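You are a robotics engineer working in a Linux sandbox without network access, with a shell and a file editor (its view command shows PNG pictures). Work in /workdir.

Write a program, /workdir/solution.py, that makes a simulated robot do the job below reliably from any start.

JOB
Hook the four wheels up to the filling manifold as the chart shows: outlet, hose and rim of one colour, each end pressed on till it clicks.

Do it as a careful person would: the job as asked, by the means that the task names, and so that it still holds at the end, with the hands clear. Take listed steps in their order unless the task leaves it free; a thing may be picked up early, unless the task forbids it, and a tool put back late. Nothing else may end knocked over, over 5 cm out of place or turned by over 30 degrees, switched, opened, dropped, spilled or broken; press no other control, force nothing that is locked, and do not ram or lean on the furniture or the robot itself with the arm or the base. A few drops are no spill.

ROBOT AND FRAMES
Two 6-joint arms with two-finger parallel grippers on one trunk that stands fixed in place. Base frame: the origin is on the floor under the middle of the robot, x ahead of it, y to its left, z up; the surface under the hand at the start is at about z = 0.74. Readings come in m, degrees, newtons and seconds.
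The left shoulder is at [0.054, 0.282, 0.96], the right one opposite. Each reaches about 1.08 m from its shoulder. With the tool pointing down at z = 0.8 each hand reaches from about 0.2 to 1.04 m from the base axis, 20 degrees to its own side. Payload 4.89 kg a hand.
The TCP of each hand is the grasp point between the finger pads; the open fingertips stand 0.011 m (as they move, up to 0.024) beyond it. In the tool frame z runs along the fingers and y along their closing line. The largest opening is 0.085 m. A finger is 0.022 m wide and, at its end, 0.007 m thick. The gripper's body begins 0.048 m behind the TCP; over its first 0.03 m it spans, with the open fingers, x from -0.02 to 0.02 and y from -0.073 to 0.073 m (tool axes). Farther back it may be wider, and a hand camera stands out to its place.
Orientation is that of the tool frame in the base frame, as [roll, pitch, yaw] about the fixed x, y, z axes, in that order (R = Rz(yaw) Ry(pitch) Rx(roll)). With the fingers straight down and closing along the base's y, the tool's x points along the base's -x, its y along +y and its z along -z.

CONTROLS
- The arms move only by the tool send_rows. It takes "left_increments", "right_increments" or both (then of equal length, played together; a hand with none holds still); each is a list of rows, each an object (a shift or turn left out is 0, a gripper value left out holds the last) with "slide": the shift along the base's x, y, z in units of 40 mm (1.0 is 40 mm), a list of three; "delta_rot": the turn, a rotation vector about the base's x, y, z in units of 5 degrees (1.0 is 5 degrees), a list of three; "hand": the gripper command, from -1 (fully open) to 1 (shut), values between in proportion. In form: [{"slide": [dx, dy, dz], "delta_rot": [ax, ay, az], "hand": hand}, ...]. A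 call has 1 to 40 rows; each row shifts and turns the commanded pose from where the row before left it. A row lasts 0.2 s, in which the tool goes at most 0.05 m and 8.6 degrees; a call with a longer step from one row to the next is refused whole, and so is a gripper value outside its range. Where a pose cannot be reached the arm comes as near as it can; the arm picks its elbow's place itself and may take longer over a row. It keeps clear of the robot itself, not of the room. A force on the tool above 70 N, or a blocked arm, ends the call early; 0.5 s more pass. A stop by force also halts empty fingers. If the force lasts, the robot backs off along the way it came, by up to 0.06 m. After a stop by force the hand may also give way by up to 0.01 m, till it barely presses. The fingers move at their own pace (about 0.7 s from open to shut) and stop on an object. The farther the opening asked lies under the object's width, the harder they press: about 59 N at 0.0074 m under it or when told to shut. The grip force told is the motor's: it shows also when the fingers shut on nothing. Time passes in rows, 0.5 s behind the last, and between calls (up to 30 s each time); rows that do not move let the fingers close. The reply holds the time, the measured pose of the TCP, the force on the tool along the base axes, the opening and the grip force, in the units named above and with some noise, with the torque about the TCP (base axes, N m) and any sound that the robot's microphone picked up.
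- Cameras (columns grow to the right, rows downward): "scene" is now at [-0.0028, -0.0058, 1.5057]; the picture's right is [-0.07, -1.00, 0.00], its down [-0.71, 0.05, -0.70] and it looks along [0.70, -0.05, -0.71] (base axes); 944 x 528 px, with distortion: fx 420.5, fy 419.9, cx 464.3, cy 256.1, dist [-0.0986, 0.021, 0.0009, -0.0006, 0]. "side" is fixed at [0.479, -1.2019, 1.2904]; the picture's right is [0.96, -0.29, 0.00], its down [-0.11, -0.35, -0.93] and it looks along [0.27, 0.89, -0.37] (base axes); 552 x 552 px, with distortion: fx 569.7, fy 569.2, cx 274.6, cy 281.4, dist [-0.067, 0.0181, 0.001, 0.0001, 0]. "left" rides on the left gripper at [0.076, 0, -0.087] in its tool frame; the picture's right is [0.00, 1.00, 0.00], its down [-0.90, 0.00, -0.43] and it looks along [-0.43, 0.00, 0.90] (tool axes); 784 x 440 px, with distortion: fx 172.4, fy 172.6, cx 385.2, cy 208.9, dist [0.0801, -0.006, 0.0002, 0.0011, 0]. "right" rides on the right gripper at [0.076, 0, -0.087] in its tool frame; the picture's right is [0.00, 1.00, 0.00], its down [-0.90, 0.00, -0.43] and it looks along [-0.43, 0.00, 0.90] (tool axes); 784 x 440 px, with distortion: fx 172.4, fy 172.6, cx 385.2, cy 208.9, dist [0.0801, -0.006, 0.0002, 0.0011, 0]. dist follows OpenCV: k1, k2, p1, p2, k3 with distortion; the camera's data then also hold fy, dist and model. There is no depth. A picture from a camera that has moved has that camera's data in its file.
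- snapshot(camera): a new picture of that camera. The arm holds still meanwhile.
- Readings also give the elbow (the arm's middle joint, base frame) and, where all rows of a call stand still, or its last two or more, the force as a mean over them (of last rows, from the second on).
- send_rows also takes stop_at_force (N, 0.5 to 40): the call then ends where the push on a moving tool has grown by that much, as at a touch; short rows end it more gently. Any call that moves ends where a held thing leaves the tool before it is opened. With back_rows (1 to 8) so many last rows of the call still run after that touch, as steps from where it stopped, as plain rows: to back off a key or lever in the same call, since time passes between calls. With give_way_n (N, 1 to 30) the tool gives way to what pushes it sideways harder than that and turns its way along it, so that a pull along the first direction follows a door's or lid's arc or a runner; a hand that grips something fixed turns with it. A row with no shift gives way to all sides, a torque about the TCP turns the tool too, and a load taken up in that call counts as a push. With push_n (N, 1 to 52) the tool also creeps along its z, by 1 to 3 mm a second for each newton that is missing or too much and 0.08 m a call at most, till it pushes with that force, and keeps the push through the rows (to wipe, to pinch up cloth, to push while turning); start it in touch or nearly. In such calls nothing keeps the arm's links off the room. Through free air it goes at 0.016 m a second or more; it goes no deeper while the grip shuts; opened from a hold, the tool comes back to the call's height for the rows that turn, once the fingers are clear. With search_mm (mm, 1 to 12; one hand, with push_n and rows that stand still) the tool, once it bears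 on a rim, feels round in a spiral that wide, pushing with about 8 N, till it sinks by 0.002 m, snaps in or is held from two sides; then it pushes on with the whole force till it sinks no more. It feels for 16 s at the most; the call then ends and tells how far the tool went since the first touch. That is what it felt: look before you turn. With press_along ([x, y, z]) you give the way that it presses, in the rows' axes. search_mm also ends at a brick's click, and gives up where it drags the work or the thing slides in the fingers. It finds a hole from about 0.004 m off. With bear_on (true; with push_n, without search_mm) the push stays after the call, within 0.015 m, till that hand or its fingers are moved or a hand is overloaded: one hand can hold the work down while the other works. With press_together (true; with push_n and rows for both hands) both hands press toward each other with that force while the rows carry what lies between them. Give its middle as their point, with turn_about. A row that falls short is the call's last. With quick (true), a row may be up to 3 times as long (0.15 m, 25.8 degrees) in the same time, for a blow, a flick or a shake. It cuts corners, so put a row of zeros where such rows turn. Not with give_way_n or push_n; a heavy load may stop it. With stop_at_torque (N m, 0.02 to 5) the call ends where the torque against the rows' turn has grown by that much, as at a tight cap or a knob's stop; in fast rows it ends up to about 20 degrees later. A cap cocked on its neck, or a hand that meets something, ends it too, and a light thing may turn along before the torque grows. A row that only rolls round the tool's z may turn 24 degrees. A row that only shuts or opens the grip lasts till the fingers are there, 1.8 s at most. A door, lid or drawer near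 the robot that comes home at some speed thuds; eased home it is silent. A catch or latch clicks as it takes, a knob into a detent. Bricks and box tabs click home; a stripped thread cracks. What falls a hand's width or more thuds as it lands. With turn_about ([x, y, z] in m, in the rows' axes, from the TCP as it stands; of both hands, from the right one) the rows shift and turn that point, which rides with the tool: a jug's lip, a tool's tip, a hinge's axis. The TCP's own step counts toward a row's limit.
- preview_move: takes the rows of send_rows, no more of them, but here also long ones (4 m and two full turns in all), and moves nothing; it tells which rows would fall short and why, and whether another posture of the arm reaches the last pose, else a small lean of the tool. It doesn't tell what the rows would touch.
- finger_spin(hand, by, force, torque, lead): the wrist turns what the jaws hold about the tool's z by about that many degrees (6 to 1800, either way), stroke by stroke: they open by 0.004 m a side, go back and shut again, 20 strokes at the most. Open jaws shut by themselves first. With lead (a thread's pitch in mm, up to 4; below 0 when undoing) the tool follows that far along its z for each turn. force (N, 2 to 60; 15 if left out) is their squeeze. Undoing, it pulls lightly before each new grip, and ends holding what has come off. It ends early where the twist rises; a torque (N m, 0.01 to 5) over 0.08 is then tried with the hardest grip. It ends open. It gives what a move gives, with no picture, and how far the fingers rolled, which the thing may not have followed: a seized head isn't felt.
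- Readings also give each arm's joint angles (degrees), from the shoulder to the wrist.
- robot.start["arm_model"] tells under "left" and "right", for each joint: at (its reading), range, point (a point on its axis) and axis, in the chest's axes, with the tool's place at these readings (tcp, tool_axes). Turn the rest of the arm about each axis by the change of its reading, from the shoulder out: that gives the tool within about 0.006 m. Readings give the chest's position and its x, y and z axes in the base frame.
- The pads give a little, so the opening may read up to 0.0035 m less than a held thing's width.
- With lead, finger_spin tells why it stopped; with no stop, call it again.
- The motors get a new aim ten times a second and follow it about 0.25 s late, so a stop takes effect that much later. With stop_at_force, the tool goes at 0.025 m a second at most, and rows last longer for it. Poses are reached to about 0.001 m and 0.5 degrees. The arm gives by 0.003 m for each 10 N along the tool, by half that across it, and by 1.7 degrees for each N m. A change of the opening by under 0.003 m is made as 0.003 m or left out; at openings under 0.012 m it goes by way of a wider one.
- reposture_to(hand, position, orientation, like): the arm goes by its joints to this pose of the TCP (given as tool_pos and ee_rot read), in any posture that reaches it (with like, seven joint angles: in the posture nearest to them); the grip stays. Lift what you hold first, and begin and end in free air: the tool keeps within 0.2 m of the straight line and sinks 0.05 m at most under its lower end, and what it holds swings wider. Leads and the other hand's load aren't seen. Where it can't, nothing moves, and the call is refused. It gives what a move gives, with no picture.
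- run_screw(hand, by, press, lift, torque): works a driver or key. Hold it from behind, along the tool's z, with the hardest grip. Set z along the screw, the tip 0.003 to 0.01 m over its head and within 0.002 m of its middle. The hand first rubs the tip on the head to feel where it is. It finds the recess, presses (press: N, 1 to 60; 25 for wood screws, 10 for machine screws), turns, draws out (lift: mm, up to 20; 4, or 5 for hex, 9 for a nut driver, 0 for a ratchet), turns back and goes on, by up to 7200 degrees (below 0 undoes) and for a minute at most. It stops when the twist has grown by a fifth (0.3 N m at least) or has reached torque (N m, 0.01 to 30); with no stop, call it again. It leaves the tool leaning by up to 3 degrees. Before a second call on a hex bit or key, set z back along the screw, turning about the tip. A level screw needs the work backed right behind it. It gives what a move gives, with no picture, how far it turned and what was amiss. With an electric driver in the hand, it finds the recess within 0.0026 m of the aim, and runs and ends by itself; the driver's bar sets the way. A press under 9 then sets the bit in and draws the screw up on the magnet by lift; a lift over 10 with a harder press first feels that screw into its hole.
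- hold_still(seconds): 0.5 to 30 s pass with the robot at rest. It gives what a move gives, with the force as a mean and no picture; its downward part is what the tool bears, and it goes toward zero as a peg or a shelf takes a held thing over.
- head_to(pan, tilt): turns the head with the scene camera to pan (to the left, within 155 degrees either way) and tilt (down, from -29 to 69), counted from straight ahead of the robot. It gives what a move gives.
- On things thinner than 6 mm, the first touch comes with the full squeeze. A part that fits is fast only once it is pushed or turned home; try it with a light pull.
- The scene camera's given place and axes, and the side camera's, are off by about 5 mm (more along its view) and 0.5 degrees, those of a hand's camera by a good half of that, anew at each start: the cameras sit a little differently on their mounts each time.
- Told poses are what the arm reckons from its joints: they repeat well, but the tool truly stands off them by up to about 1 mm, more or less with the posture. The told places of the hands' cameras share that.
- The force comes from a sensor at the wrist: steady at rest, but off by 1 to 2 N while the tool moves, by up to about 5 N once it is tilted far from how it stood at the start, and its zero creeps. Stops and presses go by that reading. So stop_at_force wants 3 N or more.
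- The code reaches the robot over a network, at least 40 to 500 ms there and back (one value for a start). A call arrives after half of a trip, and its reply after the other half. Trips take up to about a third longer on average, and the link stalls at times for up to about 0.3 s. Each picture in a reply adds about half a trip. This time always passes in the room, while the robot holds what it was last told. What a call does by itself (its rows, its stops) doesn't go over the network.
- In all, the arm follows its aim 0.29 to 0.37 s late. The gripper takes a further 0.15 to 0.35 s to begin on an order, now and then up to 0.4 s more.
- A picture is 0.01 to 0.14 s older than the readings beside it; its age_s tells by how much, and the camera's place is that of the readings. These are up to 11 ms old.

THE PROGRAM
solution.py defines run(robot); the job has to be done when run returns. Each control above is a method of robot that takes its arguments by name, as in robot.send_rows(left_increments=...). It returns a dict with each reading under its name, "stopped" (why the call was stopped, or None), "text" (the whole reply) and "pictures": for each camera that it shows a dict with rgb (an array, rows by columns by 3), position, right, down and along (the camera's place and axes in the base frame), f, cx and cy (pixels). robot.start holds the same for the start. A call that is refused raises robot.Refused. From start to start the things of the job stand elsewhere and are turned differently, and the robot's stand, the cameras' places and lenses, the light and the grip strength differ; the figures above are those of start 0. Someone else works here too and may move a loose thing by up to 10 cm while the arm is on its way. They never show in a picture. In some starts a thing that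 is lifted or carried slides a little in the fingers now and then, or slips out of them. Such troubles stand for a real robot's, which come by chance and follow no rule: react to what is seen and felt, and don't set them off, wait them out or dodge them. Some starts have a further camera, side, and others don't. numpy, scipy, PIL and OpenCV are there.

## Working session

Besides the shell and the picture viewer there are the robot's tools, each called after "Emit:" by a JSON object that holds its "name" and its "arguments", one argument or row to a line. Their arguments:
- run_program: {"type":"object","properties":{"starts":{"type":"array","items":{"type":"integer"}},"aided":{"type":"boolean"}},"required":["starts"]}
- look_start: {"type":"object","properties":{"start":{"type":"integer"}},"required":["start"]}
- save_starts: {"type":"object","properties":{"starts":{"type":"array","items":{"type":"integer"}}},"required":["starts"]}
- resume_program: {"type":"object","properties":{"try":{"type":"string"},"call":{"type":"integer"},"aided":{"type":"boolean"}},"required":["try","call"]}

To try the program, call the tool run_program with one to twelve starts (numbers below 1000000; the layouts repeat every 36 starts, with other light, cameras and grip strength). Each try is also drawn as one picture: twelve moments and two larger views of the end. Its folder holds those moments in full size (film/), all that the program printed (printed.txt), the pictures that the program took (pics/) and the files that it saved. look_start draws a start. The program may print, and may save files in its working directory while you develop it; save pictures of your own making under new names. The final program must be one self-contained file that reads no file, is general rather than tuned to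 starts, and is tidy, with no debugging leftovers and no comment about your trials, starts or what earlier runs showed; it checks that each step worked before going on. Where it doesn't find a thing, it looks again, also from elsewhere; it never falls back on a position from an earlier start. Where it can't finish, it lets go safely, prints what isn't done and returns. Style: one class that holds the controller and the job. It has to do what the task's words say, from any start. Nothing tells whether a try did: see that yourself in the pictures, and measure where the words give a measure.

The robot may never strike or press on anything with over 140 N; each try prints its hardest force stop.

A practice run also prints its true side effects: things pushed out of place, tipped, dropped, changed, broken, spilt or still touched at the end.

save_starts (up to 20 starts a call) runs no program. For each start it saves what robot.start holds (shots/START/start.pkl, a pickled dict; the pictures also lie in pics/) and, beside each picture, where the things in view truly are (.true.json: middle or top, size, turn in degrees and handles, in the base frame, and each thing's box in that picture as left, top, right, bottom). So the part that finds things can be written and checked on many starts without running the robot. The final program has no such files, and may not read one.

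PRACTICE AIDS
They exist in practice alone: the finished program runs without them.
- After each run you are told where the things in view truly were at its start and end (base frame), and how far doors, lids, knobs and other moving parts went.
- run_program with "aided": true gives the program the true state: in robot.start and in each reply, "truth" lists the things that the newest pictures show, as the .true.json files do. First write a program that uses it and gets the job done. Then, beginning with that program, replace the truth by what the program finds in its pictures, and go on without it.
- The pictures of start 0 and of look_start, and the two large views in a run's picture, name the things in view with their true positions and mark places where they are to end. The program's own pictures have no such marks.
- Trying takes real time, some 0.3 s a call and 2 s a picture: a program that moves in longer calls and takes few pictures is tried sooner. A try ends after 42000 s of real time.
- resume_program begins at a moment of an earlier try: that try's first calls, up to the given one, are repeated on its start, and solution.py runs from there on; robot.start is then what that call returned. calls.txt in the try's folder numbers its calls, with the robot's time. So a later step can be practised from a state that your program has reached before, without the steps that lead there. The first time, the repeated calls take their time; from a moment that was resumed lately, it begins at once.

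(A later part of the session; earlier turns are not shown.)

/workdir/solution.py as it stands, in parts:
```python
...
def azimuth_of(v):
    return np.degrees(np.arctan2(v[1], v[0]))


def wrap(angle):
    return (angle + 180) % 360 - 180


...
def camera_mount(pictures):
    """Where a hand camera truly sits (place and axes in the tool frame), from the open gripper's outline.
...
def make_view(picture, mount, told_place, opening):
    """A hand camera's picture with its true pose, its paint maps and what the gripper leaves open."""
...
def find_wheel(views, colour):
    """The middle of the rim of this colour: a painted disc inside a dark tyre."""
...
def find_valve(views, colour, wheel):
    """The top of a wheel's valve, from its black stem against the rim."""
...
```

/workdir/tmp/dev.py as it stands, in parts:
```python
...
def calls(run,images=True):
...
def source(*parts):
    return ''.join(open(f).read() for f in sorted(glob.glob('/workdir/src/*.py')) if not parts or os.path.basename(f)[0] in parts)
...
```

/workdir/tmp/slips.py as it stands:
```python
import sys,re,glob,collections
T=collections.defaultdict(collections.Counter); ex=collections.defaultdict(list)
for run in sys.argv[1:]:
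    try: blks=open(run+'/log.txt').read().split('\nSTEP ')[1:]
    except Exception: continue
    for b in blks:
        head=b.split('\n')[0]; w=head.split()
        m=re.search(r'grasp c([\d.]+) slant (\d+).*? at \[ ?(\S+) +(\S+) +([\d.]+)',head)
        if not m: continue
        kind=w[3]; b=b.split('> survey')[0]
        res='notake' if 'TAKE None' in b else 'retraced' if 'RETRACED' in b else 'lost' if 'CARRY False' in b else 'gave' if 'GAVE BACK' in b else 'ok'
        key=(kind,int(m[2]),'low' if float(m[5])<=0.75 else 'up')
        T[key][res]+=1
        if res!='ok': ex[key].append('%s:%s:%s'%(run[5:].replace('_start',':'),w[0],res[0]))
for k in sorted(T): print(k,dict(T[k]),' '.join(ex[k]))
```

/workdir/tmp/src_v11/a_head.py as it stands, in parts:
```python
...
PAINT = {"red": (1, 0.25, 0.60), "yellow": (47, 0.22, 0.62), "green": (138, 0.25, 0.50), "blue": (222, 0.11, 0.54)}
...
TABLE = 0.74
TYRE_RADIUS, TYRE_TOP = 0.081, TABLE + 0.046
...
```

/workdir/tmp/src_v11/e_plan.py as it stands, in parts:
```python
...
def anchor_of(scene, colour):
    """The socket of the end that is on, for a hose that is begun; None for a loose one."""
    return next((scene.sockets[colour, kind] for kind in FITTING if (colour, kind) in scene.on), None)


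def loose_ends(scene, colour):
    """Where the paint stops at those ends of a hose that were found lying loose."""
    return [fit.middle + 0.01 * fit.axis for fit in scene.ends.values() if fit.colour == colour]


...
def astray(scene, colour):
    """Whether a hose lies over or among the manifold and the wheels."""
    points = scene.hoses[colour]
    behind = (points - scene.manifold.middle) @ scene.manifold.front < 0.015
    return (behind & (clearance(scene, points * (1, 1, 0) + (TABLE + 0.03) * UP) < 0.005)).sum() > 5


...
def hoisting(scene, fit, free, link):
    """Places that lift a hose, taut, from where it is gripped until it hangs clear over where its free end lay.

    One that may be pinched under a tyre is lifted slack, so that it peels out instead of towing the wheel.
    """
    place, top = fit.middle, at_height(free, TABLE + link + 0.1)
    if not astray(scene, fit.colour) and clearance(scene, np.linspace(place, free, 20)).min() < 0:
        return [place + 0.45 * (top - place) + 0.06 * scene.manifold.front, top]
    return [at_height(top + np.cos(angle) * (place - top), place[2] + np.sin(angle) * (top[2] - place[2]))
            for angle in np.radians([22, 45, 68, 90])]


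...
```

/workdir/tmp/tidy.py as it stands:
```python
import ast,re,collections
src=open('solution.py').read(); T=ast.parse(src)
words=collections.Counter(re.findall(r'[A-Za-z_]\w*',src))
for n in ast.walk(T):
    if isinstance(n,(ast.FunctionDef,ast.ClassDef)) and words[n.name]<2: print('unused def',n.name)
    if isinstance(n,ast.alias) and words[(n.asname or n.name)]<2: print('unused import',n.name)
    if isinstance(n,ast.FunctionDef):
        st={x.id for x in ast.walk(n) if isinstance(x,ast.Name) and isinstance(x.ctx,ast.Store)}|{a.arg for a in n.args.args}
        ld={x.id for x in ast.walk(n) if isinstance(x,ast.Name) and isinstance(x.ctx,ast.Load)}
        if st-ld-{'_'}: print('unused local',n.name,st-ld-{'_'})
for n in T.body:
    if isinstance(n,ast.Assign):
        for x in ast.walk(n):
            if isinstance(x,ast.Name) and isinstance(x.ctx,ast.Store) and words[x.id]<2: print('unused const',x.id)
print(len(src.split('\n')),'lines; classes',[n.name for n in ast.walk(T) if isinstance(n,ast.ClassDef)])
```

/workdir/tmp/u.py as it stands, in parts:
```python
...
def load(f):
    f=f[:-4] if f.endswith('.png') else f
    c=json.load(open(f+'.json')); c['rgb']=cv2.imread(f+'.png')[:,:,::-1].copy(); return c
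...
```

View /workdir/tmp/o.png

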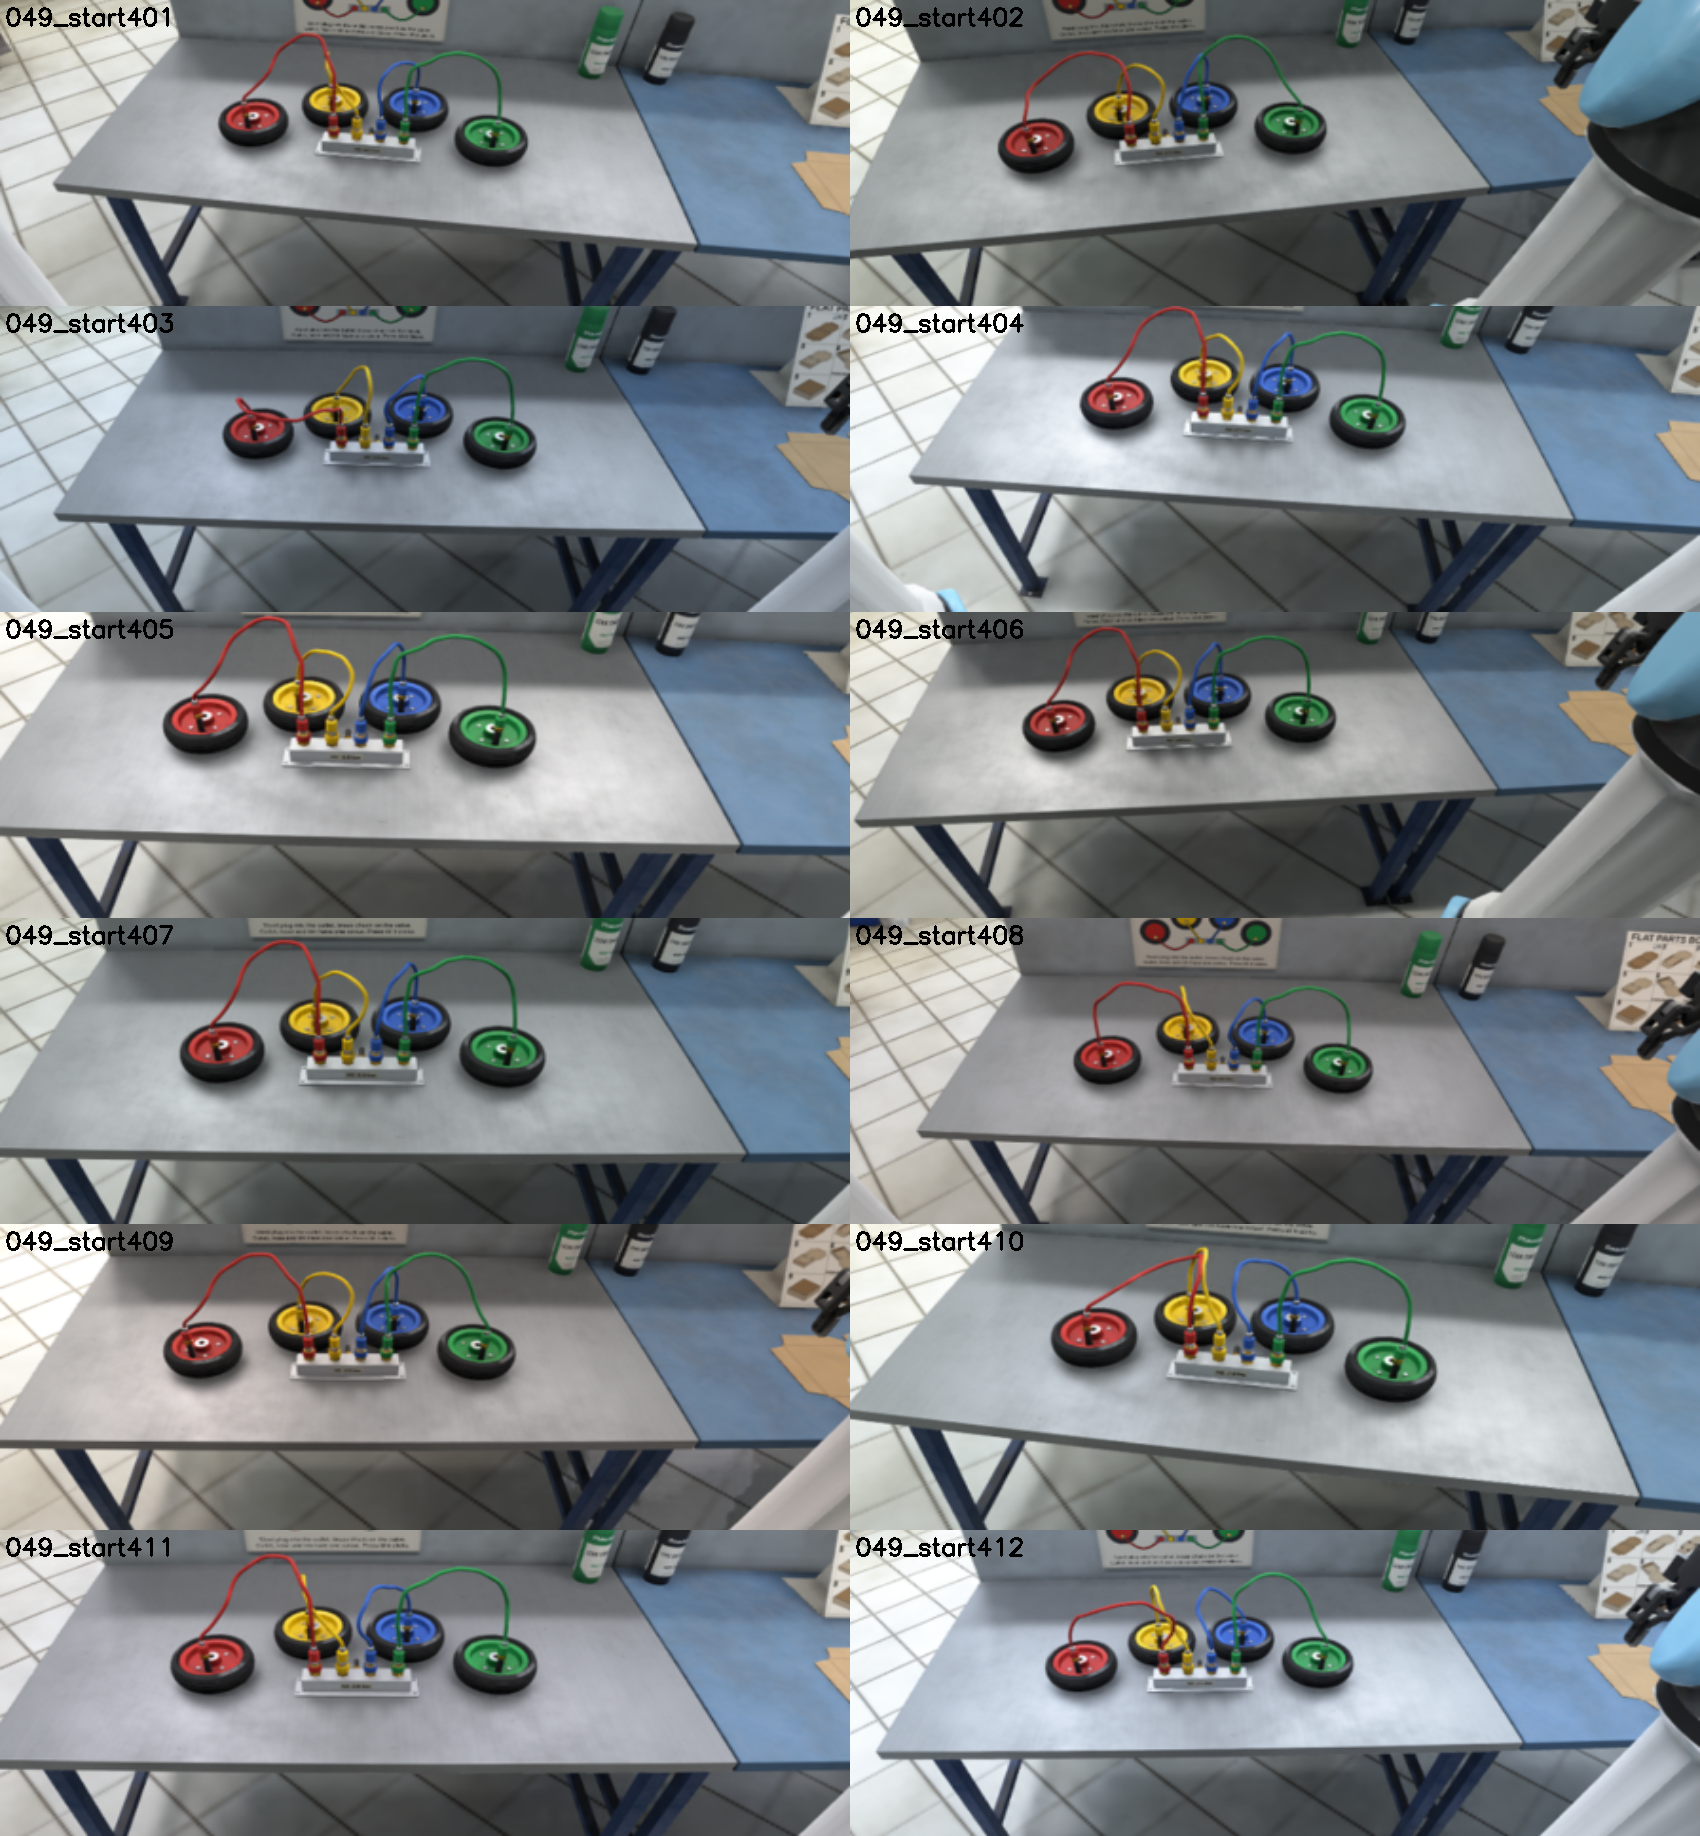

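```bash
cd /workdir && cat runs/049_*/calls.txt | cut -d' ' -f4- | sort | uniq -c | sort -rn | head; cat > tmp/fin.py <<'E'
import sys,glob,json,os,numpy as np,cv2
from multiprocessing import Pool
sys.path.insert(0,'/workdir')
import solution as S
def pic(f):
    d=json.load(open(f)); d['rgb']=cv2.imread(f[:-5]+'.png')[...,::-1].copy(); d['position']=np.array(d['position']); return d
def one(r):
    fs={int(os.path.basename(f).split('_')[0]):f for f in glob.glob(r+'/pics/*.json') if not os.path.basename(f).startswith('000')}
    pairs=[n for n in sorted(fs) if 'left' in fs[n] and n+1 in fs and 'right' in fs[n+1]]
    sv=[]
    for n in pairs:
        if sv and n-sv[-1][-1]==3: sv[-1].append(n)
        else: sv.append([n])
    mounts={h:S.camera_mount([pic(fs[n+i]) for n in sv[0][:4]]) for i,h in enumerate(S.SIDE)}
    res=[]
    for s in (sv[0],sv[-1]):
        v=[S.make_view(pic(fs[n+i]),mounts[h],np.array([0.076,0,-0.087]),S.OPEN) for i,h in enumerate(S.SIDE) for n in s]
        w={c:S.find_wheel(v,c) for c in S.PAINT}
        res.append({c:(w[c],S.find_valve(v,c,w[c])) for c in w})
    out=[]
    for c in S.PAINT:
        (w0,v0),(w1,v1)=res[0][c],res[1][c]
        t='?' if v0 is None or v1 is None else '%d'%S.wrap(S.azimuth_of(v1-w1)-S.azimuth_of(v0-w0))
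        out.append('%s %2.0fmm %sdeg'%(c,1000*np.linalg.norm(w1-w0),t))
    return '%s steps %d | %s'%(r[5:],len(sv)-1,', '.join(out))
with Pool(4) as p:
    for l in p.map(one,sys.argv[1:]): print(l)
E
python3 tmp/fin.py runs/049_*; rm -rf __pycache__; python3 tmp/slips.py runs/048_* 2>&1 | tail -15
```

```text
   3670 send_rows
   1333 snapshot
049_start401 steps 13 | red  0mm -6deg, yellow  2mm 1deg, green  2mm -2deg, blue  4mm ?deg
049_start402 steps 20 | red  3mm -18deg, yellow  2mm -10deg, green  2mm 0deg, blue  2mm -2deg
049_start403 steps 22 | red  4mm -5deg, yellow  5mm -2deg, green  5mm -1deg, blue  2mm -2deg
049_start404 steps 11 | red  7mm -6deg, yellow  3mm 1deg, green 11mm 3deg, blue  4mm 4deg
049_start405 steps 13 | red  3mm 7deg, yellow  6mm 2deg, green  1mm -1deg, blue  4mm 5deg
049_start406 steps 15 | red  5mm -6deg, yellow  4mm -3deg, green  4mm -13deg, blue  1mm -2deg
049_start407 steps 14 | red  7mm -2deg, yellow  3mm -2deg, green 14mm 1deg, blue  2mm 0deg
049_start408 steps 16 | red  2mm -4deg, yellow  3mm -2deg, green  2mm 1deg, blue  4mm -2deg
049_start409 steps 12 | red 26mm -34deg, yellow  8mm -6deg, green 13mm 5deg, blue 10mm 1deg
049_start410 steps 13 | red  4mm -4deg, yellow  7mm -6deg, green 12mm 2deg, blue  3mm ?deg
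049_start411 steps 12 | red  5mm -1deg, yellow  4mm 0deg, green  4mm 2deg, blue  1mm -1deg
049_start412 steps 17 | red  3mm 0deg, yellow  1mm 0deg, green  3mm 0deg, blue  1mm -2deg
('chuck', 45, 'low') {'notake': 1, 'ok': 23} 048:228:4:n
('chuck', 45, 'up') {'ok': 11} 
('chuck', 55, 'low') {'ok': 9, 'notake': 1} 048:228:7:n
('chuck', 65, 'low') {'ok': 4} 
('chuck', 75, 'low') {'ok': 1} 
('hose', 45, 'low') {'ok': 1} 
('hose', 65, 'low') {'ok': 3} 
('hose', 65, 'up') {'ok': 1} 
('hose', 90, 'low') {'ok': 15, 'notake': 1} 048:228:8:n
('hose', 90, 'up') {'ok': 6, 'notake': 1} 048:247:5:n
('plug', 45, 'low') {'ok': 28, 'lost': 1} 048:291:10:l
('plug', 45, 'up') {'ok': 1} 
('plug', 55, 'low') {'ok': 8} 
('plug', 55, 'up') {'ok': 2} 
('plug', 65, 'low') {'ok': 9} 
```

```bash
cd /workdir && cat > tmp/fin2.py <<'E'
import sys,glob,json,os,numpy as np,cv2
sys.dont_write_bytecode=True
sys.path.insert(0,'/workdir')
import solution as S
def pic(f):
    d=json.load(open(f)); d['rgb']=cv2.imread(f[:-5]+'.png')[...,::-1].copy(); d['position']=np.array(d['position']); return d
r=sys.argv[1]; cols=sys.argv[2:]
T={int(l.split()[0]):float(l.split()[1]) for l in open(r+'/calls.txt')}
fs={int(os.path.basename(f).split('_')[0]):f for f in glob.glob(r+'/pics/*.json') if not os.path.basename(f).startswith('000')}
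pairs=[n for n in sorted(fs) if 'left' in fs[n] and n+1 in fs and 'right' in fs[n+1]]
sv=[]
for n in pairs:
    if sv and n-sv[-1][-1]<=5: sv[-1].append(n)
    else: sv.append([n])
mounts={h:S.camera_mount([pic(fs[n+i]) for n in sv[0][:4]]) for i,h in enumerate(S.SIDE)}
for s in sv:
    v=[S.make_view(pic(fs[n+i]),mounts[h],np.array([0.076,0,-0.087]),S.OPEN) for i,h in enumerate(S.SIDE) for n in s]
    o=[]
    for c in cols:
        w=S.find_wheel(v,c); va=S.find_valve(v,c,w)
        o.append('%s %s %s'%(c,np.round(w[:2],3),None if va is None else (np.round(va[:2],3),round(S.azimuth_of(va-w)%360))))
    print(s[0],s[-1],*o)
print([os.path.basename(fs[n])[:-5] for n in sorted(fs) if n not in pairs and n-1 not in pairs])
E
python3 tmp/fin2.py runs/049_start409 red yellow; python3 tmp/fin2.py runs/049_start402 red
```

```text
2 12 red [0.845 0.268] (array([0.811, 0.267]), 182) yellow [0.942 0.092] (array([0.908, 0.094]), 177)
60 70 red [0.844 0.268] (array([0.81 , 0.267]), 182) yellow [0.942 0.092] (array([0.908, 0.095]), 176)
111 120 red [0.844 0.268] (array([0.811, 0.267]), 182) yellow [0.942 0.092] (array([0.908, 0.095]), 176)
160 169 red [0.854 0.295] (array([0.824, 0.309]), 155) yellow [0.942 0.092] (array([0.908, 0.095]), 176)
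210 219 red [0.854 0.295] (array([0.824, 0.309]), 155) yellow [0.936 0.089] (array([0.903, 0.095]), 168)
238 247 red [0.854 0.295] (array([0.824, 0.309]), 155) yellow [0.937 0.089] (array([0.903, 0.095]), 171)
287 296 red [0.85  0.295] (array([0.821, 0.31 ]), 153) yellow [0.937 0.088] (array([0.903, 0.095]), 169)
332 341 red [0.85  0.294] (array([0.822, 0.311]), 150) yellow [0.936 0.089] (array([0.903, 0.095]), 169)
378 387 red [0.85  0.294] (array([0.822, 0.311]), 150) yellow [0.936 0.089] (array([0.903, 0.095]), 170)
421 431 red [0.85  0.295] (array([0.822, 0.311]), 149) yellow [0.936 0.089] (array([0.903, 0.095]), 169)
['021_left', '030_left', '078_right', '086_right', '088_right', '128_left', '136_left', '176_left', '185_left', '187_left', '234_right', '254_left', '262_left', '265_left', '302_left', '309_left', '348_right', '355_right', '357_right', '393_left', '400_left']
2 24 red [0.843 0.227] (array([0.808, 0.229]), 177)
51 61 red [0.842 0.228] (array([0.807, 0.229]), 178)
102 111 red [0.842 0.227] (array([0.807, 0.228]), 179)
154 164 red [0.841 0.228] (array([0.807, 0.228]), 179)
184 187 red [0.84  0.226] (array([0.805, 0.225]), 181)
194 194 red [0.843 0.23 ] (array([0.805, 0.235]), 172)
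232 241 red [0.842 0.227] (array([0.807, 0.228]), 179)
280 289 red [0.841 0.228] (array([0.808, 0.229]), 178)
329 348 red [0.842 0.228] (array([0.808, 0.23 ]), 176)
387 397 red [0.84  0.226] (array([0.807, 0.228]), 177)
435 444 red [0.84  0.227] (array([0.806, 0.23 ]), 174)
480 490 red [0.84  0.227] (array([0.806, 0.232]), 171)
['046_left', '069_right', '077_right', '118_right', '126_right', '128_right', '180_right', '190_left', '192_right', '201_left', '210_left', '248_left', '255_left', '258_left', '296_right', '305_right', '307_right', '354_left', '361_left', '403_left', '413_left', '415_left', '450_left', '459_left']
```

```bash
cd /workdir && cp solution.py tmp/solution_049_final.py && python3 - <<'E'
import cv2,numpy as np
r='runs/049_start409/'
import glob
fs=sorted(glob.glob(r+'pics/1[1-6]*_left.png'))
print(fs)
sel=[f for f in fs if any(k in f for k in('117','120','128','169'))][:4]
ims=[cv2.imread(f) for f in sel]
f6=cv2.imread(r+'film/06_353s.png'); f5=cv2.imread(r+'film/05_250s.png')
h,w=f6.shape[:2]
cr=lambda im:cv2.resize(im[0:int(.65*h),int(.15*w):int(.8*w)],(784,440))
ims+= [cr(f5),cr(f6)]
while len(ims)%2: ims.append(0*ims[0])
cv2.imwrite('tmp/o.png',np.vstack([np.hstack(ims[i:i+2]) for i in range(0,len(ims),2)]))
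E
sed -n 95,135p runs/049_start409/calls.txt | tr '\n' ';'; cat tmp/dev_tail.py | head -80; cat tmp/pq.py
```

```text
['runs/049_start409/pics/111_left.png', 'runs/049_start409/pics/114_left.png', 'runs/049_start409/pics/117_left.png', 'runs/049_start409/pics/120_left.png', 'runs/049_start409/pics/128_left.png', 'runs/049_start409/pics/136_left.png', 'runs/049_start409/pics/160_left.png', 'runs/049_start409/pics/163_left.png', 'runs/049_start409/pics/166_left.png', 'runs/049_start409/pics/169_left.png']
95 277.7 s snapshot;96 280.3 s send_rows;97 280.4 s snapshot;98 280.7 s snapshot;99 299.7 s send_rows;100 313.6 s send_rows;101 322.5 s send_rows;102 324.9 s send_rows;103 325.1 s snapshot;104 327.8 s send_rows;105 329.4 s send_rows;106 352.7 s send_rows;107 374.4 s send_rows;108 378.2 s send_rows;109 378.3 s snapshot;110 380.0 s send_rows;111 382.1 s send_rows;112 383.5 s send_rows;113 385.2 s send_rows;114 388.6 s send_rows;115 390.2 s send_rows;116 391.8 s send_rows;117 393.4 s send_rows;118 395.1 s send_rows;119 396.7 s send_rows;120 398.3 s send_rows;121 400.0 s send_rows;122 401.6 s send_rows;123 403.9 s send_rows;124 405.5 s send_rows;125 407.1 s send_rows;126 408.6 s send_rows;127 414.2 s send_rows;128 419.4 s send_rows;129 425.0 s send_rows;130 429.4 s send_rows;131 429.6 s snapshot;132 429.8 s snapshot;133 431.9 s send_rows;134 432.1 s snapshot;135 432.3 s snapshot;

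import pickle as _pk, time as _tm
class _Proxy:
    def __init__(s, robot):
        s._r = robot; s.start = robot.start; s.Refused = robot.Refused
        s.truth = {}; s._f = open('calls.pkl', 'wb'); s._n = 0; s._save('start', {}, robot.start)
    def _save(s, name, kw, r):
        q = dict(r)
        if q.get('pictures'): q['pictures'] = {k: {a: b for a, b in p.items() if a != 'rgb'} for k, p in q['pictures'].items()}
        _pk.dump((name, kw, q), s._f); s._f.flush()
    def __getattr__(s, name):
        def call(**kw):
            s._n += 1
            try:
                r = getattr(s._r, name)(**kw)
            except s.Refused as e:
                LOG('   #%d REFUSED' % s._n, name, e); s._save(name, kw, {'refused': str(e)}); raise
            s._save(name, kw, r)
            if 'truth' in r and name == 'snapshot': s.truth.update({t['name']: t for t in r['truth']})
            if name == 'snapshot': LOG('   #%d snap' % s._n, kw['camera'])
            else:
                known = ('time_s', 'left_', 'right_', 'chest', 'head', 'left joints', 'right joints', 'stopped')
                extra = [l[:110] for l in r['text'].split('\n') if l and not l.startswith(known)]
                for h in ('left', 'right'):
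                    if h + '_increments' in kw:
                        LOG('   #%d' % s._n, h[0], 't%.0f' % r['time_s'], len(kw[h + '_increments']), {k: v for k, v in kw.items() if 'incr' not in k} or '', r[h + '_tool_pos'], 'F', r[h + '_force'], 'w', r[h + '_gripper_width'], (r['stopped'] or '')[:60], extra or '')
            return r
        return call
_logf = None
def LOG(*a):
    if _logf: print(*a, file=_logf, flush=True)
_run = run
def run(robot):
    global _logf
    np.set_printoptions(precision=4, suppress=True, linewidth=200)
    _logf = open('log.txt', 'w'); t0 = _tm.time()
    try:
        _run(_Proxy(robot))
    finally:
        LOG('real', _tm.time() - t0, 'cpu', _tm.process_time())
import sys; sys.path.insert(0,'tmp')
from dev import *
exec(source())
ims=[]
for a in sys.argv[1:]:
    r,n=a.split(':'); f='runs/%s/scene%02d.pkl'%(r,int(n))
    s=pickle.load(open(f,'rb')); im=plan_picture(s,s.hoses,s.ends.values(),480)[60:300,40:-40].copy(); cv2.putText(im,a+' L%d'%(int(r.split('start')[1])%36),(5,20),0,0.6,(0,0,0),2); ims.append(im)
while len(ims)%3: ims.append(0*ims[0]+255)
cv2.imwrite('tmp/o.png',np.vstack([np.hstack(ims[i:i+3]) for i in range(0,len(ims),3)]))
```

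View /workdir/tmp/o.png

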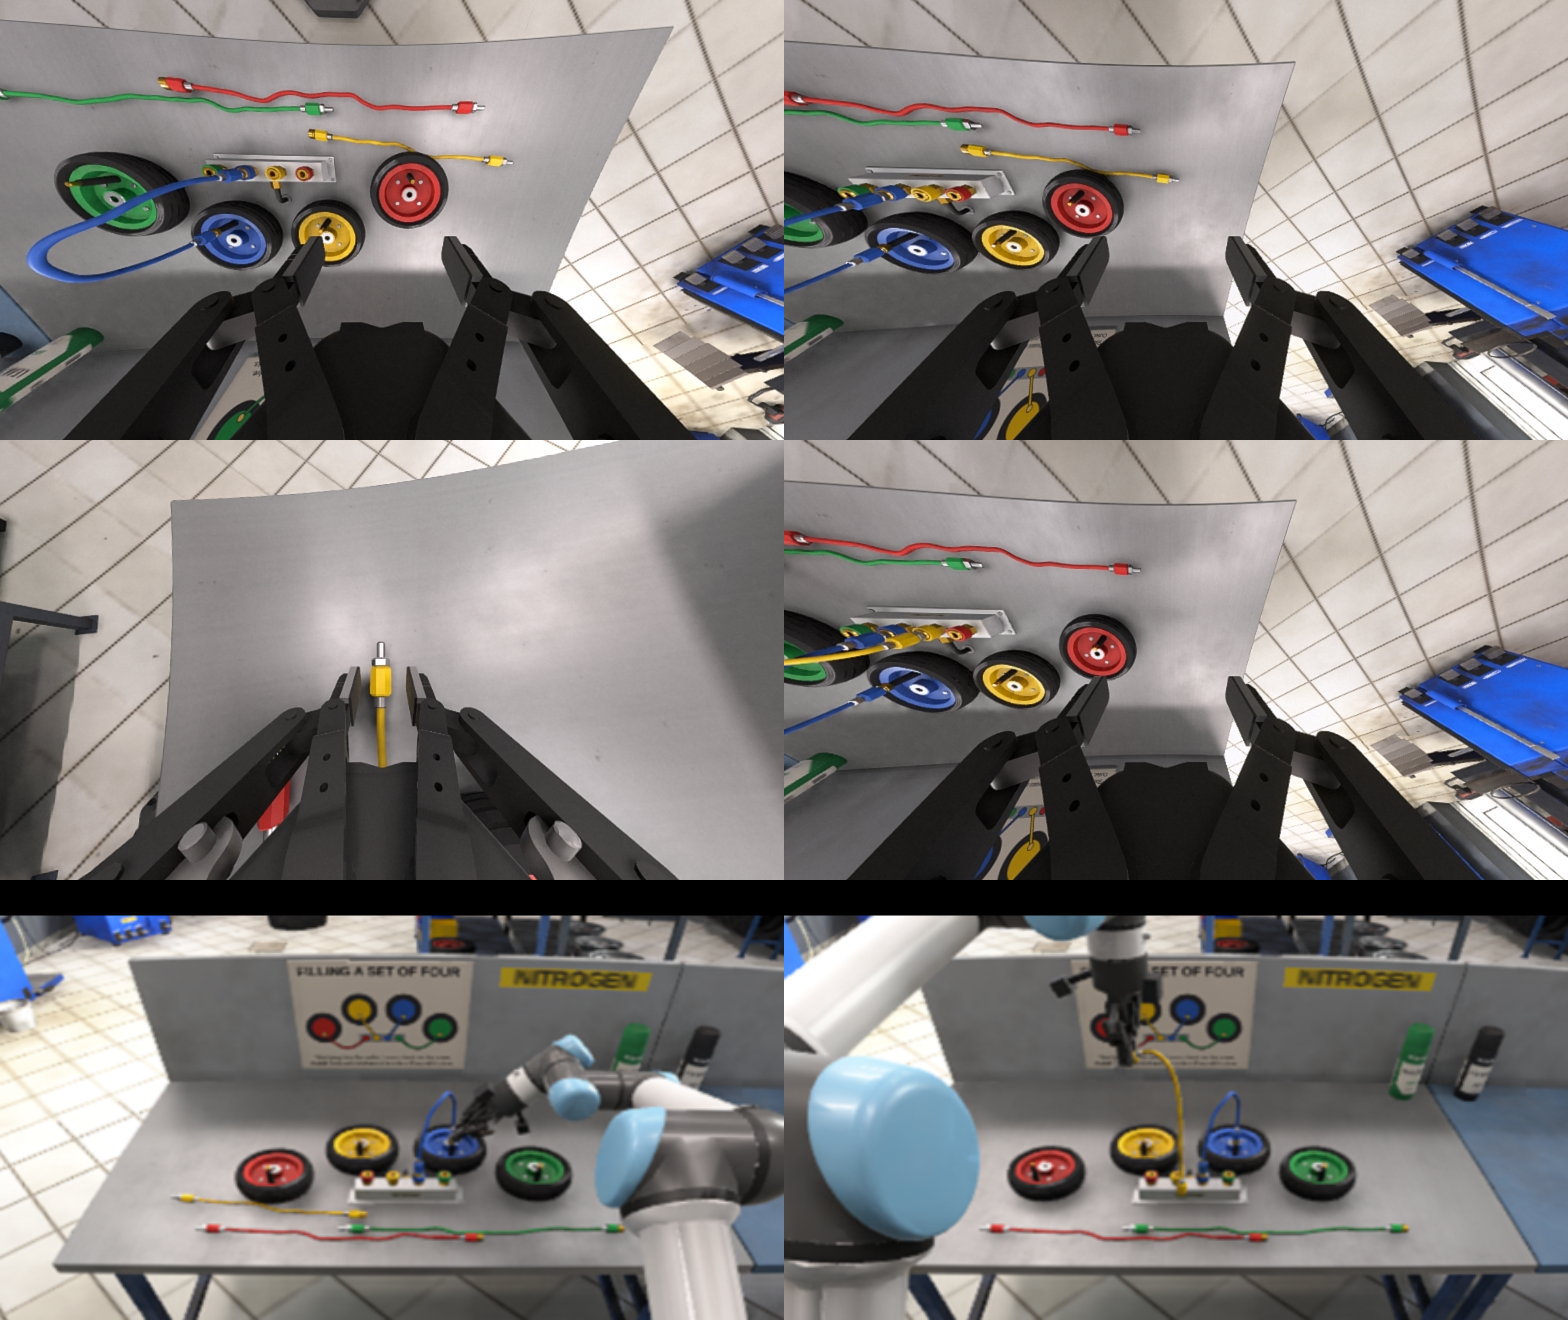

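```bash
cd /workdir && cat tmp/wm.py; cat tmp/dev_job.py; cat tmp/dev.py | head -40
```

```text
import pickle,sys,glob,re,numpy as np
for run in sys.argv[1:]:
    steps={int(l.split()[1]):' '.join(l.split()[2:5]) for l in open(run+'/log.txt') if l.startswith('STEP')}
    last=None
    for i,f in enumerate(sorted(glob.glob(run+'/scene*.pkl'))):
        s=pickle.load(open(f,'rb'))
        if last:
            for c in s.wheels:
                if c not in last.wheels: continue
                d=np.linalg.norm(s.wheels[c]-last.wheels[c]); a=lambda s:np.degrees(np.arctan2(*(s.sockets[c,'chuck']-s.wheels[c])[1::-1]))
                t=(a(s)-a(last)+180)%360-180
                if d>0.006 or abs(t)>12: print(run[5:],'step',i,steps.get(i),'|',c,'wheel moved %.0f mm %s turned %.0f'%(1000*d,(s.wheels[c]-last.wheels[c])[:2].round(3),t),'on' ,[k for cc,k in last.on if cc==c])
        last=s


def _brief(p):
    if not p: return None
    if not hasattr(p,'grasp'): return '%s %s %s RESEAT cost %.1f az %.0f'%(p.hand,p.fit.colour,p.fit.kind,p.cost,p.seating.azimuth)
    s='%s %s %s cost %.1f | grasp c%.1f slant %d open %.3f az %.0f at %s'%(p.hand,p.fit.colour,p.fit.kind,p.cost,p.grasp.cost,p.grasp.slant,getattr(p.grasp,'opening',0),facing(p.grasp.pose),p.fit.middle.round(2))
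    if getattr(p,"seating",None): return s+' | seat az %.0f c%.1f | hang %s land %s'%(p.seating.azimuth,p.seating.cost,len(p.lift)>1,p.landing[:2].round(2))
    return s+' beyond %.2f | hang %s to %s az %.0f'%(p.fit.beyond,len(p.lift)>1,p.goal[0].round(2),facing(p.goal))
def _fit(f): return f and '%s %s m%.2f'%(f.middle.round(4),f.axis.round(2),getattr(f,'misfit',0))
def _truth(job,colour,kind):
    t=getattr(job.robot,'truth',{}).get(colour+(' hose plug' if kind=='plug' else ' valve chuck'))
    return t and (t['centre'],t['tilt'])
def _centre(f,kind): return f.middle+f.axis*(0.0065 if kind=='plug' else 0.001)
def _wrap(name,after):
    f=getattr(WheelHookUp,name)
    def g(self,*a,**k):
        if name not in('next_plan','find_hoses'): LOG(' >',name)
        r=f(self,*a,**k); after(self,r,*a); return r
    setattr(WheelHookUp,name,g)
def _wrapf(name,after):
    f=globals()[name]
    def g(*a,**k):
        t=_tm.process_time(); r=f(*a,**k); after(r,_tm.process_time()-t,*a); return r
    globals()[name]=g
def _side(job):
    if FILM: job.robot.snapshot(camera='side' if 'side' in job.robot.start['pictures'] else 'scene')
def _surveyed(job,r):
    LOG('SURVEY',r,'on',' '.join(c[0]+k[0] for c,k in sorted(job.scene.on)),{' '.join(k) if isinstance(k,tuple) else k:v for k,v in job.setbacks.items() if v})
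    for (c,k),f in job.scene.ends.items(): LOG('    end',c,k,_fit(f),'centre',_centre(f,k).round(3),_truth(job,c,k))
    job._n=getattr(job,'_n',0)+1; _pk.dump(job.scene,open('scene%02d.pkl'%job._n,'wb')); _side(job)
def _lined(job,r,plan,held):
    LOG('LINED',_fit(held),'->',_fit(r),'socket',job.scene.sockets[plan.fit.colour,plan.fit.kind])
    if r:
        p,R=job.pose(plan.hand); LOG('    centre',(p+R@_centre(r,plan.fit.kind)).round(4),_truth(job,plan.fit.colour,plan.fit.kind))
    _side(job)
FILM=False
_wrap('survey',_surveyed)
_wrapf('press_plan',lambda r,t,s,f,*a:LOG('    plan %.1fs'%t,f.colour,f.kind,_brief(r)))
_wrapf('shift_plan',lambda r,t,s,c,*a:LOG('    plan %.1fs'%t,c,'shift',_brief(r)))
_wrap('reseat',lambda j,r,*a:LOG('RESEATED',r))
_wrap('find_hoses',lambda j,r,*a:r or LOG('INCOMPLETE',len(a[0]),[c+' '+k for c in PAINT for k in FITTING if (c,k) not in j.scene.on and (c,k) not in j.scene.ends]))
_wrap('next_plan',lambda j,r:LOG('STEP',j._n if hasattr(j,'_n') else 0,_brief(r)))
_wrap('take',lambda j,r,p:(LOG('TAKE',_fit(r),j.width(p.hand)),_side(j)))
_wrap('carry',lambda j,r,*a:(LOG('CARRY',r),_side(j)))
_wrap('line_up',_lined)
_wrap('press_on',lambda j,r,*a:(LOG('PRESS',r,[e for e,s in j.pressed.items() if not s.snapped] or ''),_side(j)))
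_wrap('leave',lambda j,r,*a:_side(j))
_wrap('withdraw',lambda j,r,*a:None)
_wrap('retrace',lambda j,r,*a:LOG('RETRACED'))
_wrap('give_back',lambda j,r,*a:LOG('GAVE BACK'))
_wrap('lay_anew',lambda j,r,*a:LOG('LAID'))
_wrap('put_on',lambda j,r,*a:LOG('DONE' if r else 'FAILED'))
_wrapf('refit',lambda r,t,v,s,f:LOG('NEAR',_fit(r),r and (1000*(r.middle-f.middle)).round(1)))
import pickle,glob,cv2,os,sys,time,numpy as np
np.set_printoptions(precision=4,suppress=True,linewidth=200)
def calls(run,images=True):
    out=[]; f=open(f'{run}/calls.pkl','rb')
    while True:
        try: out.append(pickle.load(f))
        except EOFError: break
    files=sorted(x for x in glob.glob(f'{run}/pics/*.png') if not os.path.basename(x).startswith('000'))
    k=0
    for name,kw,r in out:
        for cam,p in (r.get('pictures') or {}).items():
            if name=='start': fn=f'{run}/pics/000_{cam}.png'
            elif k>=len(files): fn=''
            else: fn=files[k]; k+=1; assert cam in fn
            p['file']=fn
            if images and os.path.exists(fn): p['rgb']=cv2.imread(fn)[:,:,::-1].copy()
    return out
def shots(run):
    """list of (camera, picture, last readings, truth)"""
    res=[]; last=None
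    for i,(name,kw,r) in enumerate(calls(run)):
        if name!='snapshot' and 'refused' not in r: last=r
        for cam,p in (r.get('pictures') or {}).items():
            p['call']=i; res.append((cam,p,last,{t['name']:t for t in r.get('truth',[])}))
    return res
def source(*parts):
    return ''.join(open(f).read() for f in sorted(glob.glob('/workdir/src/*.py')) if not parts or os.path.basename(f)[0] in parts)
def views_of(run,G):
    """all hand views of a run with truth"""
    S=shots(run); H=[s for s in S if s[0] in ('left','right')]; C={}
    for h in ('left','right'):
        own=[s for s in H if s[0]==h]; p,r=own[0][1],own[0][2]
        C[h]=(G['camera_mount']([s[1] for s in own[:4] if s[2][h+'_gripper_width']>0.084]),G['tool_rotation'](p).T@(p['position']-r[h+'_tool_pos']))
    V=[]
    for h,p,r,T in H:
        v=G['make_view'](p,*C[h],r[h+'_gripper_width']); v.truth=T; v.hand=h; v.rgb=p['rgb']; v.call=p['call']; v.opening=r[h+'_gripper_width']; V.append(v)
    return V
def scene_of(V,G):
    R=G['Record']; W={c:G['find_wheel'](V,c) for c in G['PAINT']}; m=G['find_manifold'](V,W)
    s=R(wheels=W,manifold=m,on=set(),sockets={},ends={},hoses={})
```

```bash
cd /workdir && cat > tmp/tow.py <<'E'
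import sys; sys.path.insert(0,'tmp')
from dev import *
exec(source())
rows=[]
for run in sys.argv[1:]:
    if not os.path.exists(run+'/log.txt'): continue
    steps={int(l.split()[1]):l for l in open(run+'/log.txt') if l.startswith('STEP')}
    S=[pickle.load(open(f,'rb')) for f in sorted(glob.glob(run+'/scene*.pkl'))]
    for i in range(1,len(S)):
        l=steps.get(i)
        if not l or 'None' in l.split()[2]: continue
        s,n=S[i-1],S[i]; c,k=l.split()[3:5]
        if anchor_of(s,c) is not None: continue
        P=s.hoses[c]; low=P[P[:,2]<TABLE+0.02]
        if len(low)<5: continue
        ends=loose_ends(s,c)
        gaps={w:np.linalg.norm((low-s.wheels[w])[:,:2],axis=1).min()-TYRE_RADIUS for w in PAINT}
        w=min(gaps,key=gaps.get)
        line=np.linalg.norm((np.linspace(*ends,40)-s.wheels[w])[:,:2],axis=1).min()-TYRE_RADIUS if len(ends)==2 else np.nan
        a=lambda s:azimuth_of(s.sockets[w,'chuck']-s.wheels[w])
        if gaps[w]<0.02:
            rows.append((gaps[w],'%s L%-2d s%-2d %-6s %-5s hang %-5s astray %d | %-6s gap %5.1f line %6.1f moved %3.0f turned %4.0f'%(run[5:].ljust(13),int(run.split('start')[1])%36,i,c,k,'hang True' in l,astray(s,c),w,1000*gaps[w],1000*line,1000*np.linalg.norm(n.wheels[w]-s.wheels[w]),wrap(a(n)-a(s)))))
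for g,r in sorted(rows): print(r)
E
python3 tmp/tow.py runs/026_* runs/029_* runs/036_* runs/040_* runs/044_* runs/04[5678]_*
```

```text
029_start132  L24 s8  red    hose  hang False astray 0 | red    gap  -7.4 line   99.7 moved   0 turned    0
026_start67   L31 s11 red    plug  hang False astray 1 | green  gap  -7.0 line   59.2 moved   0 turned    0
026_start49   L13 s4  yellow chuck hang True  astray 0 | red    gap  -6.9 line    0.5 moved  43 turned   36
029_start41   L5  s7  blue   plug  hang False astray 0 | green  gap  -5.8 line   -4.7 moved   0 turned    0
040_start186  L6  s7  yellow plug  hang True  astray 0 | red    gap  -5.8 line   34.3 moved   0 turned    0
044_start68   L32 s3  blue   chuck hang True  astray 0 | green  gap  -5.3 line   -2.3 moved   0 turned    0
048_start97   L25 s3  blue   plug  hang True  astray 0 | green  gap  -5.3 line   -3.2 moved   2 turned    0
036_start157  L13 s3  yellow plug  hang True  astray 0 | red    gap  -4.8 line    0.6 moved  26 turned  -28
048_start229  L13 s3  yellow chuck hang True  astray 0 | red    gap  -4.6 line   -0.7 moved   2 turned   -0
048_start94   L22 s4  blue   plug  hang True  astray 0 | green  gap  -4.6 line   -8.6 moved   2 turned    1
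044_start61   L25 s4  blue   plug  hang True  astray 0 | green  gap  -4.3 line   -2.7 moved  45 turned  -38
036_start150  L6  s4  blue   chuck hang True  astray 0 | green  gap  -4.1 line   14.6 moved   1 turned    0
040_start54   L18 s1  yellow chuck hang True  astray 1 | red    gap  -4.0 line    1.1 moved   0 turned    0
029_start123  L15 s8  green  chuck hang False astray 0 | green  gap  -3.7 line    3.8 moved   2 turned   -1
026_start52   L16 s1  yellow plug  hang True  astray 1 | red    gap  -3.6 line    2.6 moved   0 turned    0
040_start58   L22 s11 blue   hose  hang True  astray 0 | green  gap  -3.5 line   -9.6 moved  17 turned   18
044_start63   L27 s6  green  chuck hang False astray 0 | green  gap  -3.1 line   -0.5 moved   3 turned    1
048_start231  L15 s5  green  chuck hang False astray 0 | green  gap  -2.8 line    4.5 moved   3 turned    1
036_start159  L15 s5  green  chuck hang False astray 0 | green  gap  -2.8 line    3.9 moved   3 turned   -1
026_start44   L8  s3  yellow plug  hang True  astray 0 | red    gap  -2.8 line   -2.7 moved  30 turned  -25
036_start43   L7  s9  blue   hose  hang True  astray 0 | green  gap  -2.6 line  -14.9 moved  26 turned  -22
029_start85   L13 s5  yellow chuck hang True  astray 0 | red    gap  -2.6 line    0.6 moved  43 turned   36
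040_start240  L24 s6  red    hose  hang False astray 1 | red    gap  -2.3 line   34.9 moved   0 turned   -0
044_start69   L33 s1  yellow plug  hang True  astray 0 | red    gap  -0.4 line    5.6 moved   0 turned    0
036_start139  L31 s11 blue   chuck hang True  astray 0 | green  gap   0.0 line    5.7 moved   0 turned    0
048_start242  L26 s1  green  hose  hang True  astray 1 | green  gap   0.4 line  -67.0 moved   1 turned   -2
044_start64   L28 s4  yellow hose  hang True  astray 0 | red    gap   0.5 line    7.3 moved   0 turned    0
036_start134  L26 s1  green  hose  hang True  astray 1 | green  gap   1.0 line  -67.7 moved   0 turned   -2
029_start98   L26 s1  green  chuck hang True  astray 1 | green  gap   1.3 line  -66.1 moved   3 turned    1
040_start170  L26 s1  green  hose  hang True  astray 1 | green  gap   1.7 line  -66.8 moved   0 turned   -2
026_start46   L10 s5  yellow plug  hang True  astray 0 | red    gap   5.3 line   11.6 moved   1 turned   -2
048_start258  L6  s4  yellow plug  hang True  astray 0 | red    gap   6.6 line   34.0 moved   0 turned   -1
026_start50   L14 s8  green  chuck hang False astray 1 | green  gap   8.3 line   88.4 moved  12 turned   -5
040_start186  L6  s2  blue   plug  hang False astray 0 | green  gap  10.0 line   14.6 moved   0 turned   -1
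029_start114  L6  s7  blue   chuck hang True  astray 0 | green  gap  10.1 line   14.0 moved   0 turned    0
044_start59   L23 s3  yellow plug  hang True  astray 0 | red    gap  11.2 line   19.5 moved   0 turned   -1
040_start222  L6  s2  blue   plug  hang False astray 0 | green  gap  11.3 line   14.1 moved   0 turned   -1
048_start258  L6  s2  blue   plug  hang False astray 0 | green  gap  11.5 line   14.7 moved   0 turned   -0
044_start72   L0  s1  yellow plug  hang True  astray 0 | red    gap  13.1 line   23.5 moved   0 turned    1
040_start56   L20 s3  yellow plug  hang True  astray 0 | red    gap  13.6 line   22.6 moved   0 turned    0
029_start114  L6  s4  yellow plug  hang True  astray 0 | red    gap  15.1 line   24.9 moved   1 turned    3
026_start55   L19 s5  blue   chuck hang True  astray 0 | green  gap  15.7 line   20.4 moved   0 turned    0
044_start61   L25 s1  yellow plug  hang True  astray 0 | red    gap  15.7 line   27.5 moved   0 turned    0
026_start111  L3  s5  yellow plug  hang True  astray 0 | red    gap  16.3 line   27.0 moved   0 turned   -1
040_start57   L21 s1  blue   plug  hang False astray 0 | green  gap  16.4 line   18.7 moved   0 turned   -0
026_start40   L4  s1  blue   plug  hang False astray 0 | green  gap  16.7 line   20.3 moved   0 turned   -0
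048_start97   L25 s1  yellow plug  hang True  astray 0 | red    gap  17.1 line   26.6 moved   0 turned    1
026_start111  L3  s6  yellow chuck hang True  astray 0 | red    gap  17.6 line   26.9 moved   1 turned    1
036_start147  L3  s4  yellow plug  hang True  astray 0 | red    gap  17.7 line   27.9 moved   0 turned    0
040_start57   L21 s4  yellow hose  hang True  astray 0 | red    gap  17.9 line   28.0 moved   0 turned   -0
048_start291  L3  s3  yellow plug  hang True  astray 0 | red    gap  18.6 line   28.3 moved   0 turned   -0
040_start183  L3  s4  yellow plug  hang True  astray 0 | red    gap  18.6 line   29.0 moved   0 turned   -1
029_start103  L31 s12 green  chuck hang False astray 0 | red    gap  18.6 line   20.6 moved   0 turned   -0
044_start255  L3  s5  yellow plug  hang True  astray 0 | red    gap  18.7 line   28.9 moved   0 turned   -0
026_start50   L14 s11 blue   hose  hang False astray 0 | green  gap  18.8 line   24.3 moved 259 turned -130
044_start255  L3  s1  green  hose  hang True  astray 1 | blue   gap  19.9 line   22.2 moved   0 turned    0
```

```bash
cd /workdir && sed -i 's/clearance(scene, np.linspace(place, free, 20)).min() < 0:/clearance(scene, np.linspace(place, free, 20)).min() < 0.005:/' src/e_plan.py && ./build.sh final && diff solution.py tmp/solution_049_final.py; python3 tmp/tidy.py; cp -r src tmp/src_v12; cp solution.py tmp/solution_050_final.py
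```

```text
1068c1068
<     if not astray(scene, fit.colour) and clearance(scene, np.linspace(place, free, 20)).min() < 0.005:
---
>     if not astray(scene, fit.colour) and clearance(scene, np.linspace(place, free, 20)).min() < 0:
unused def __init__
1805 lines; classes ['WheelHookUp']
```

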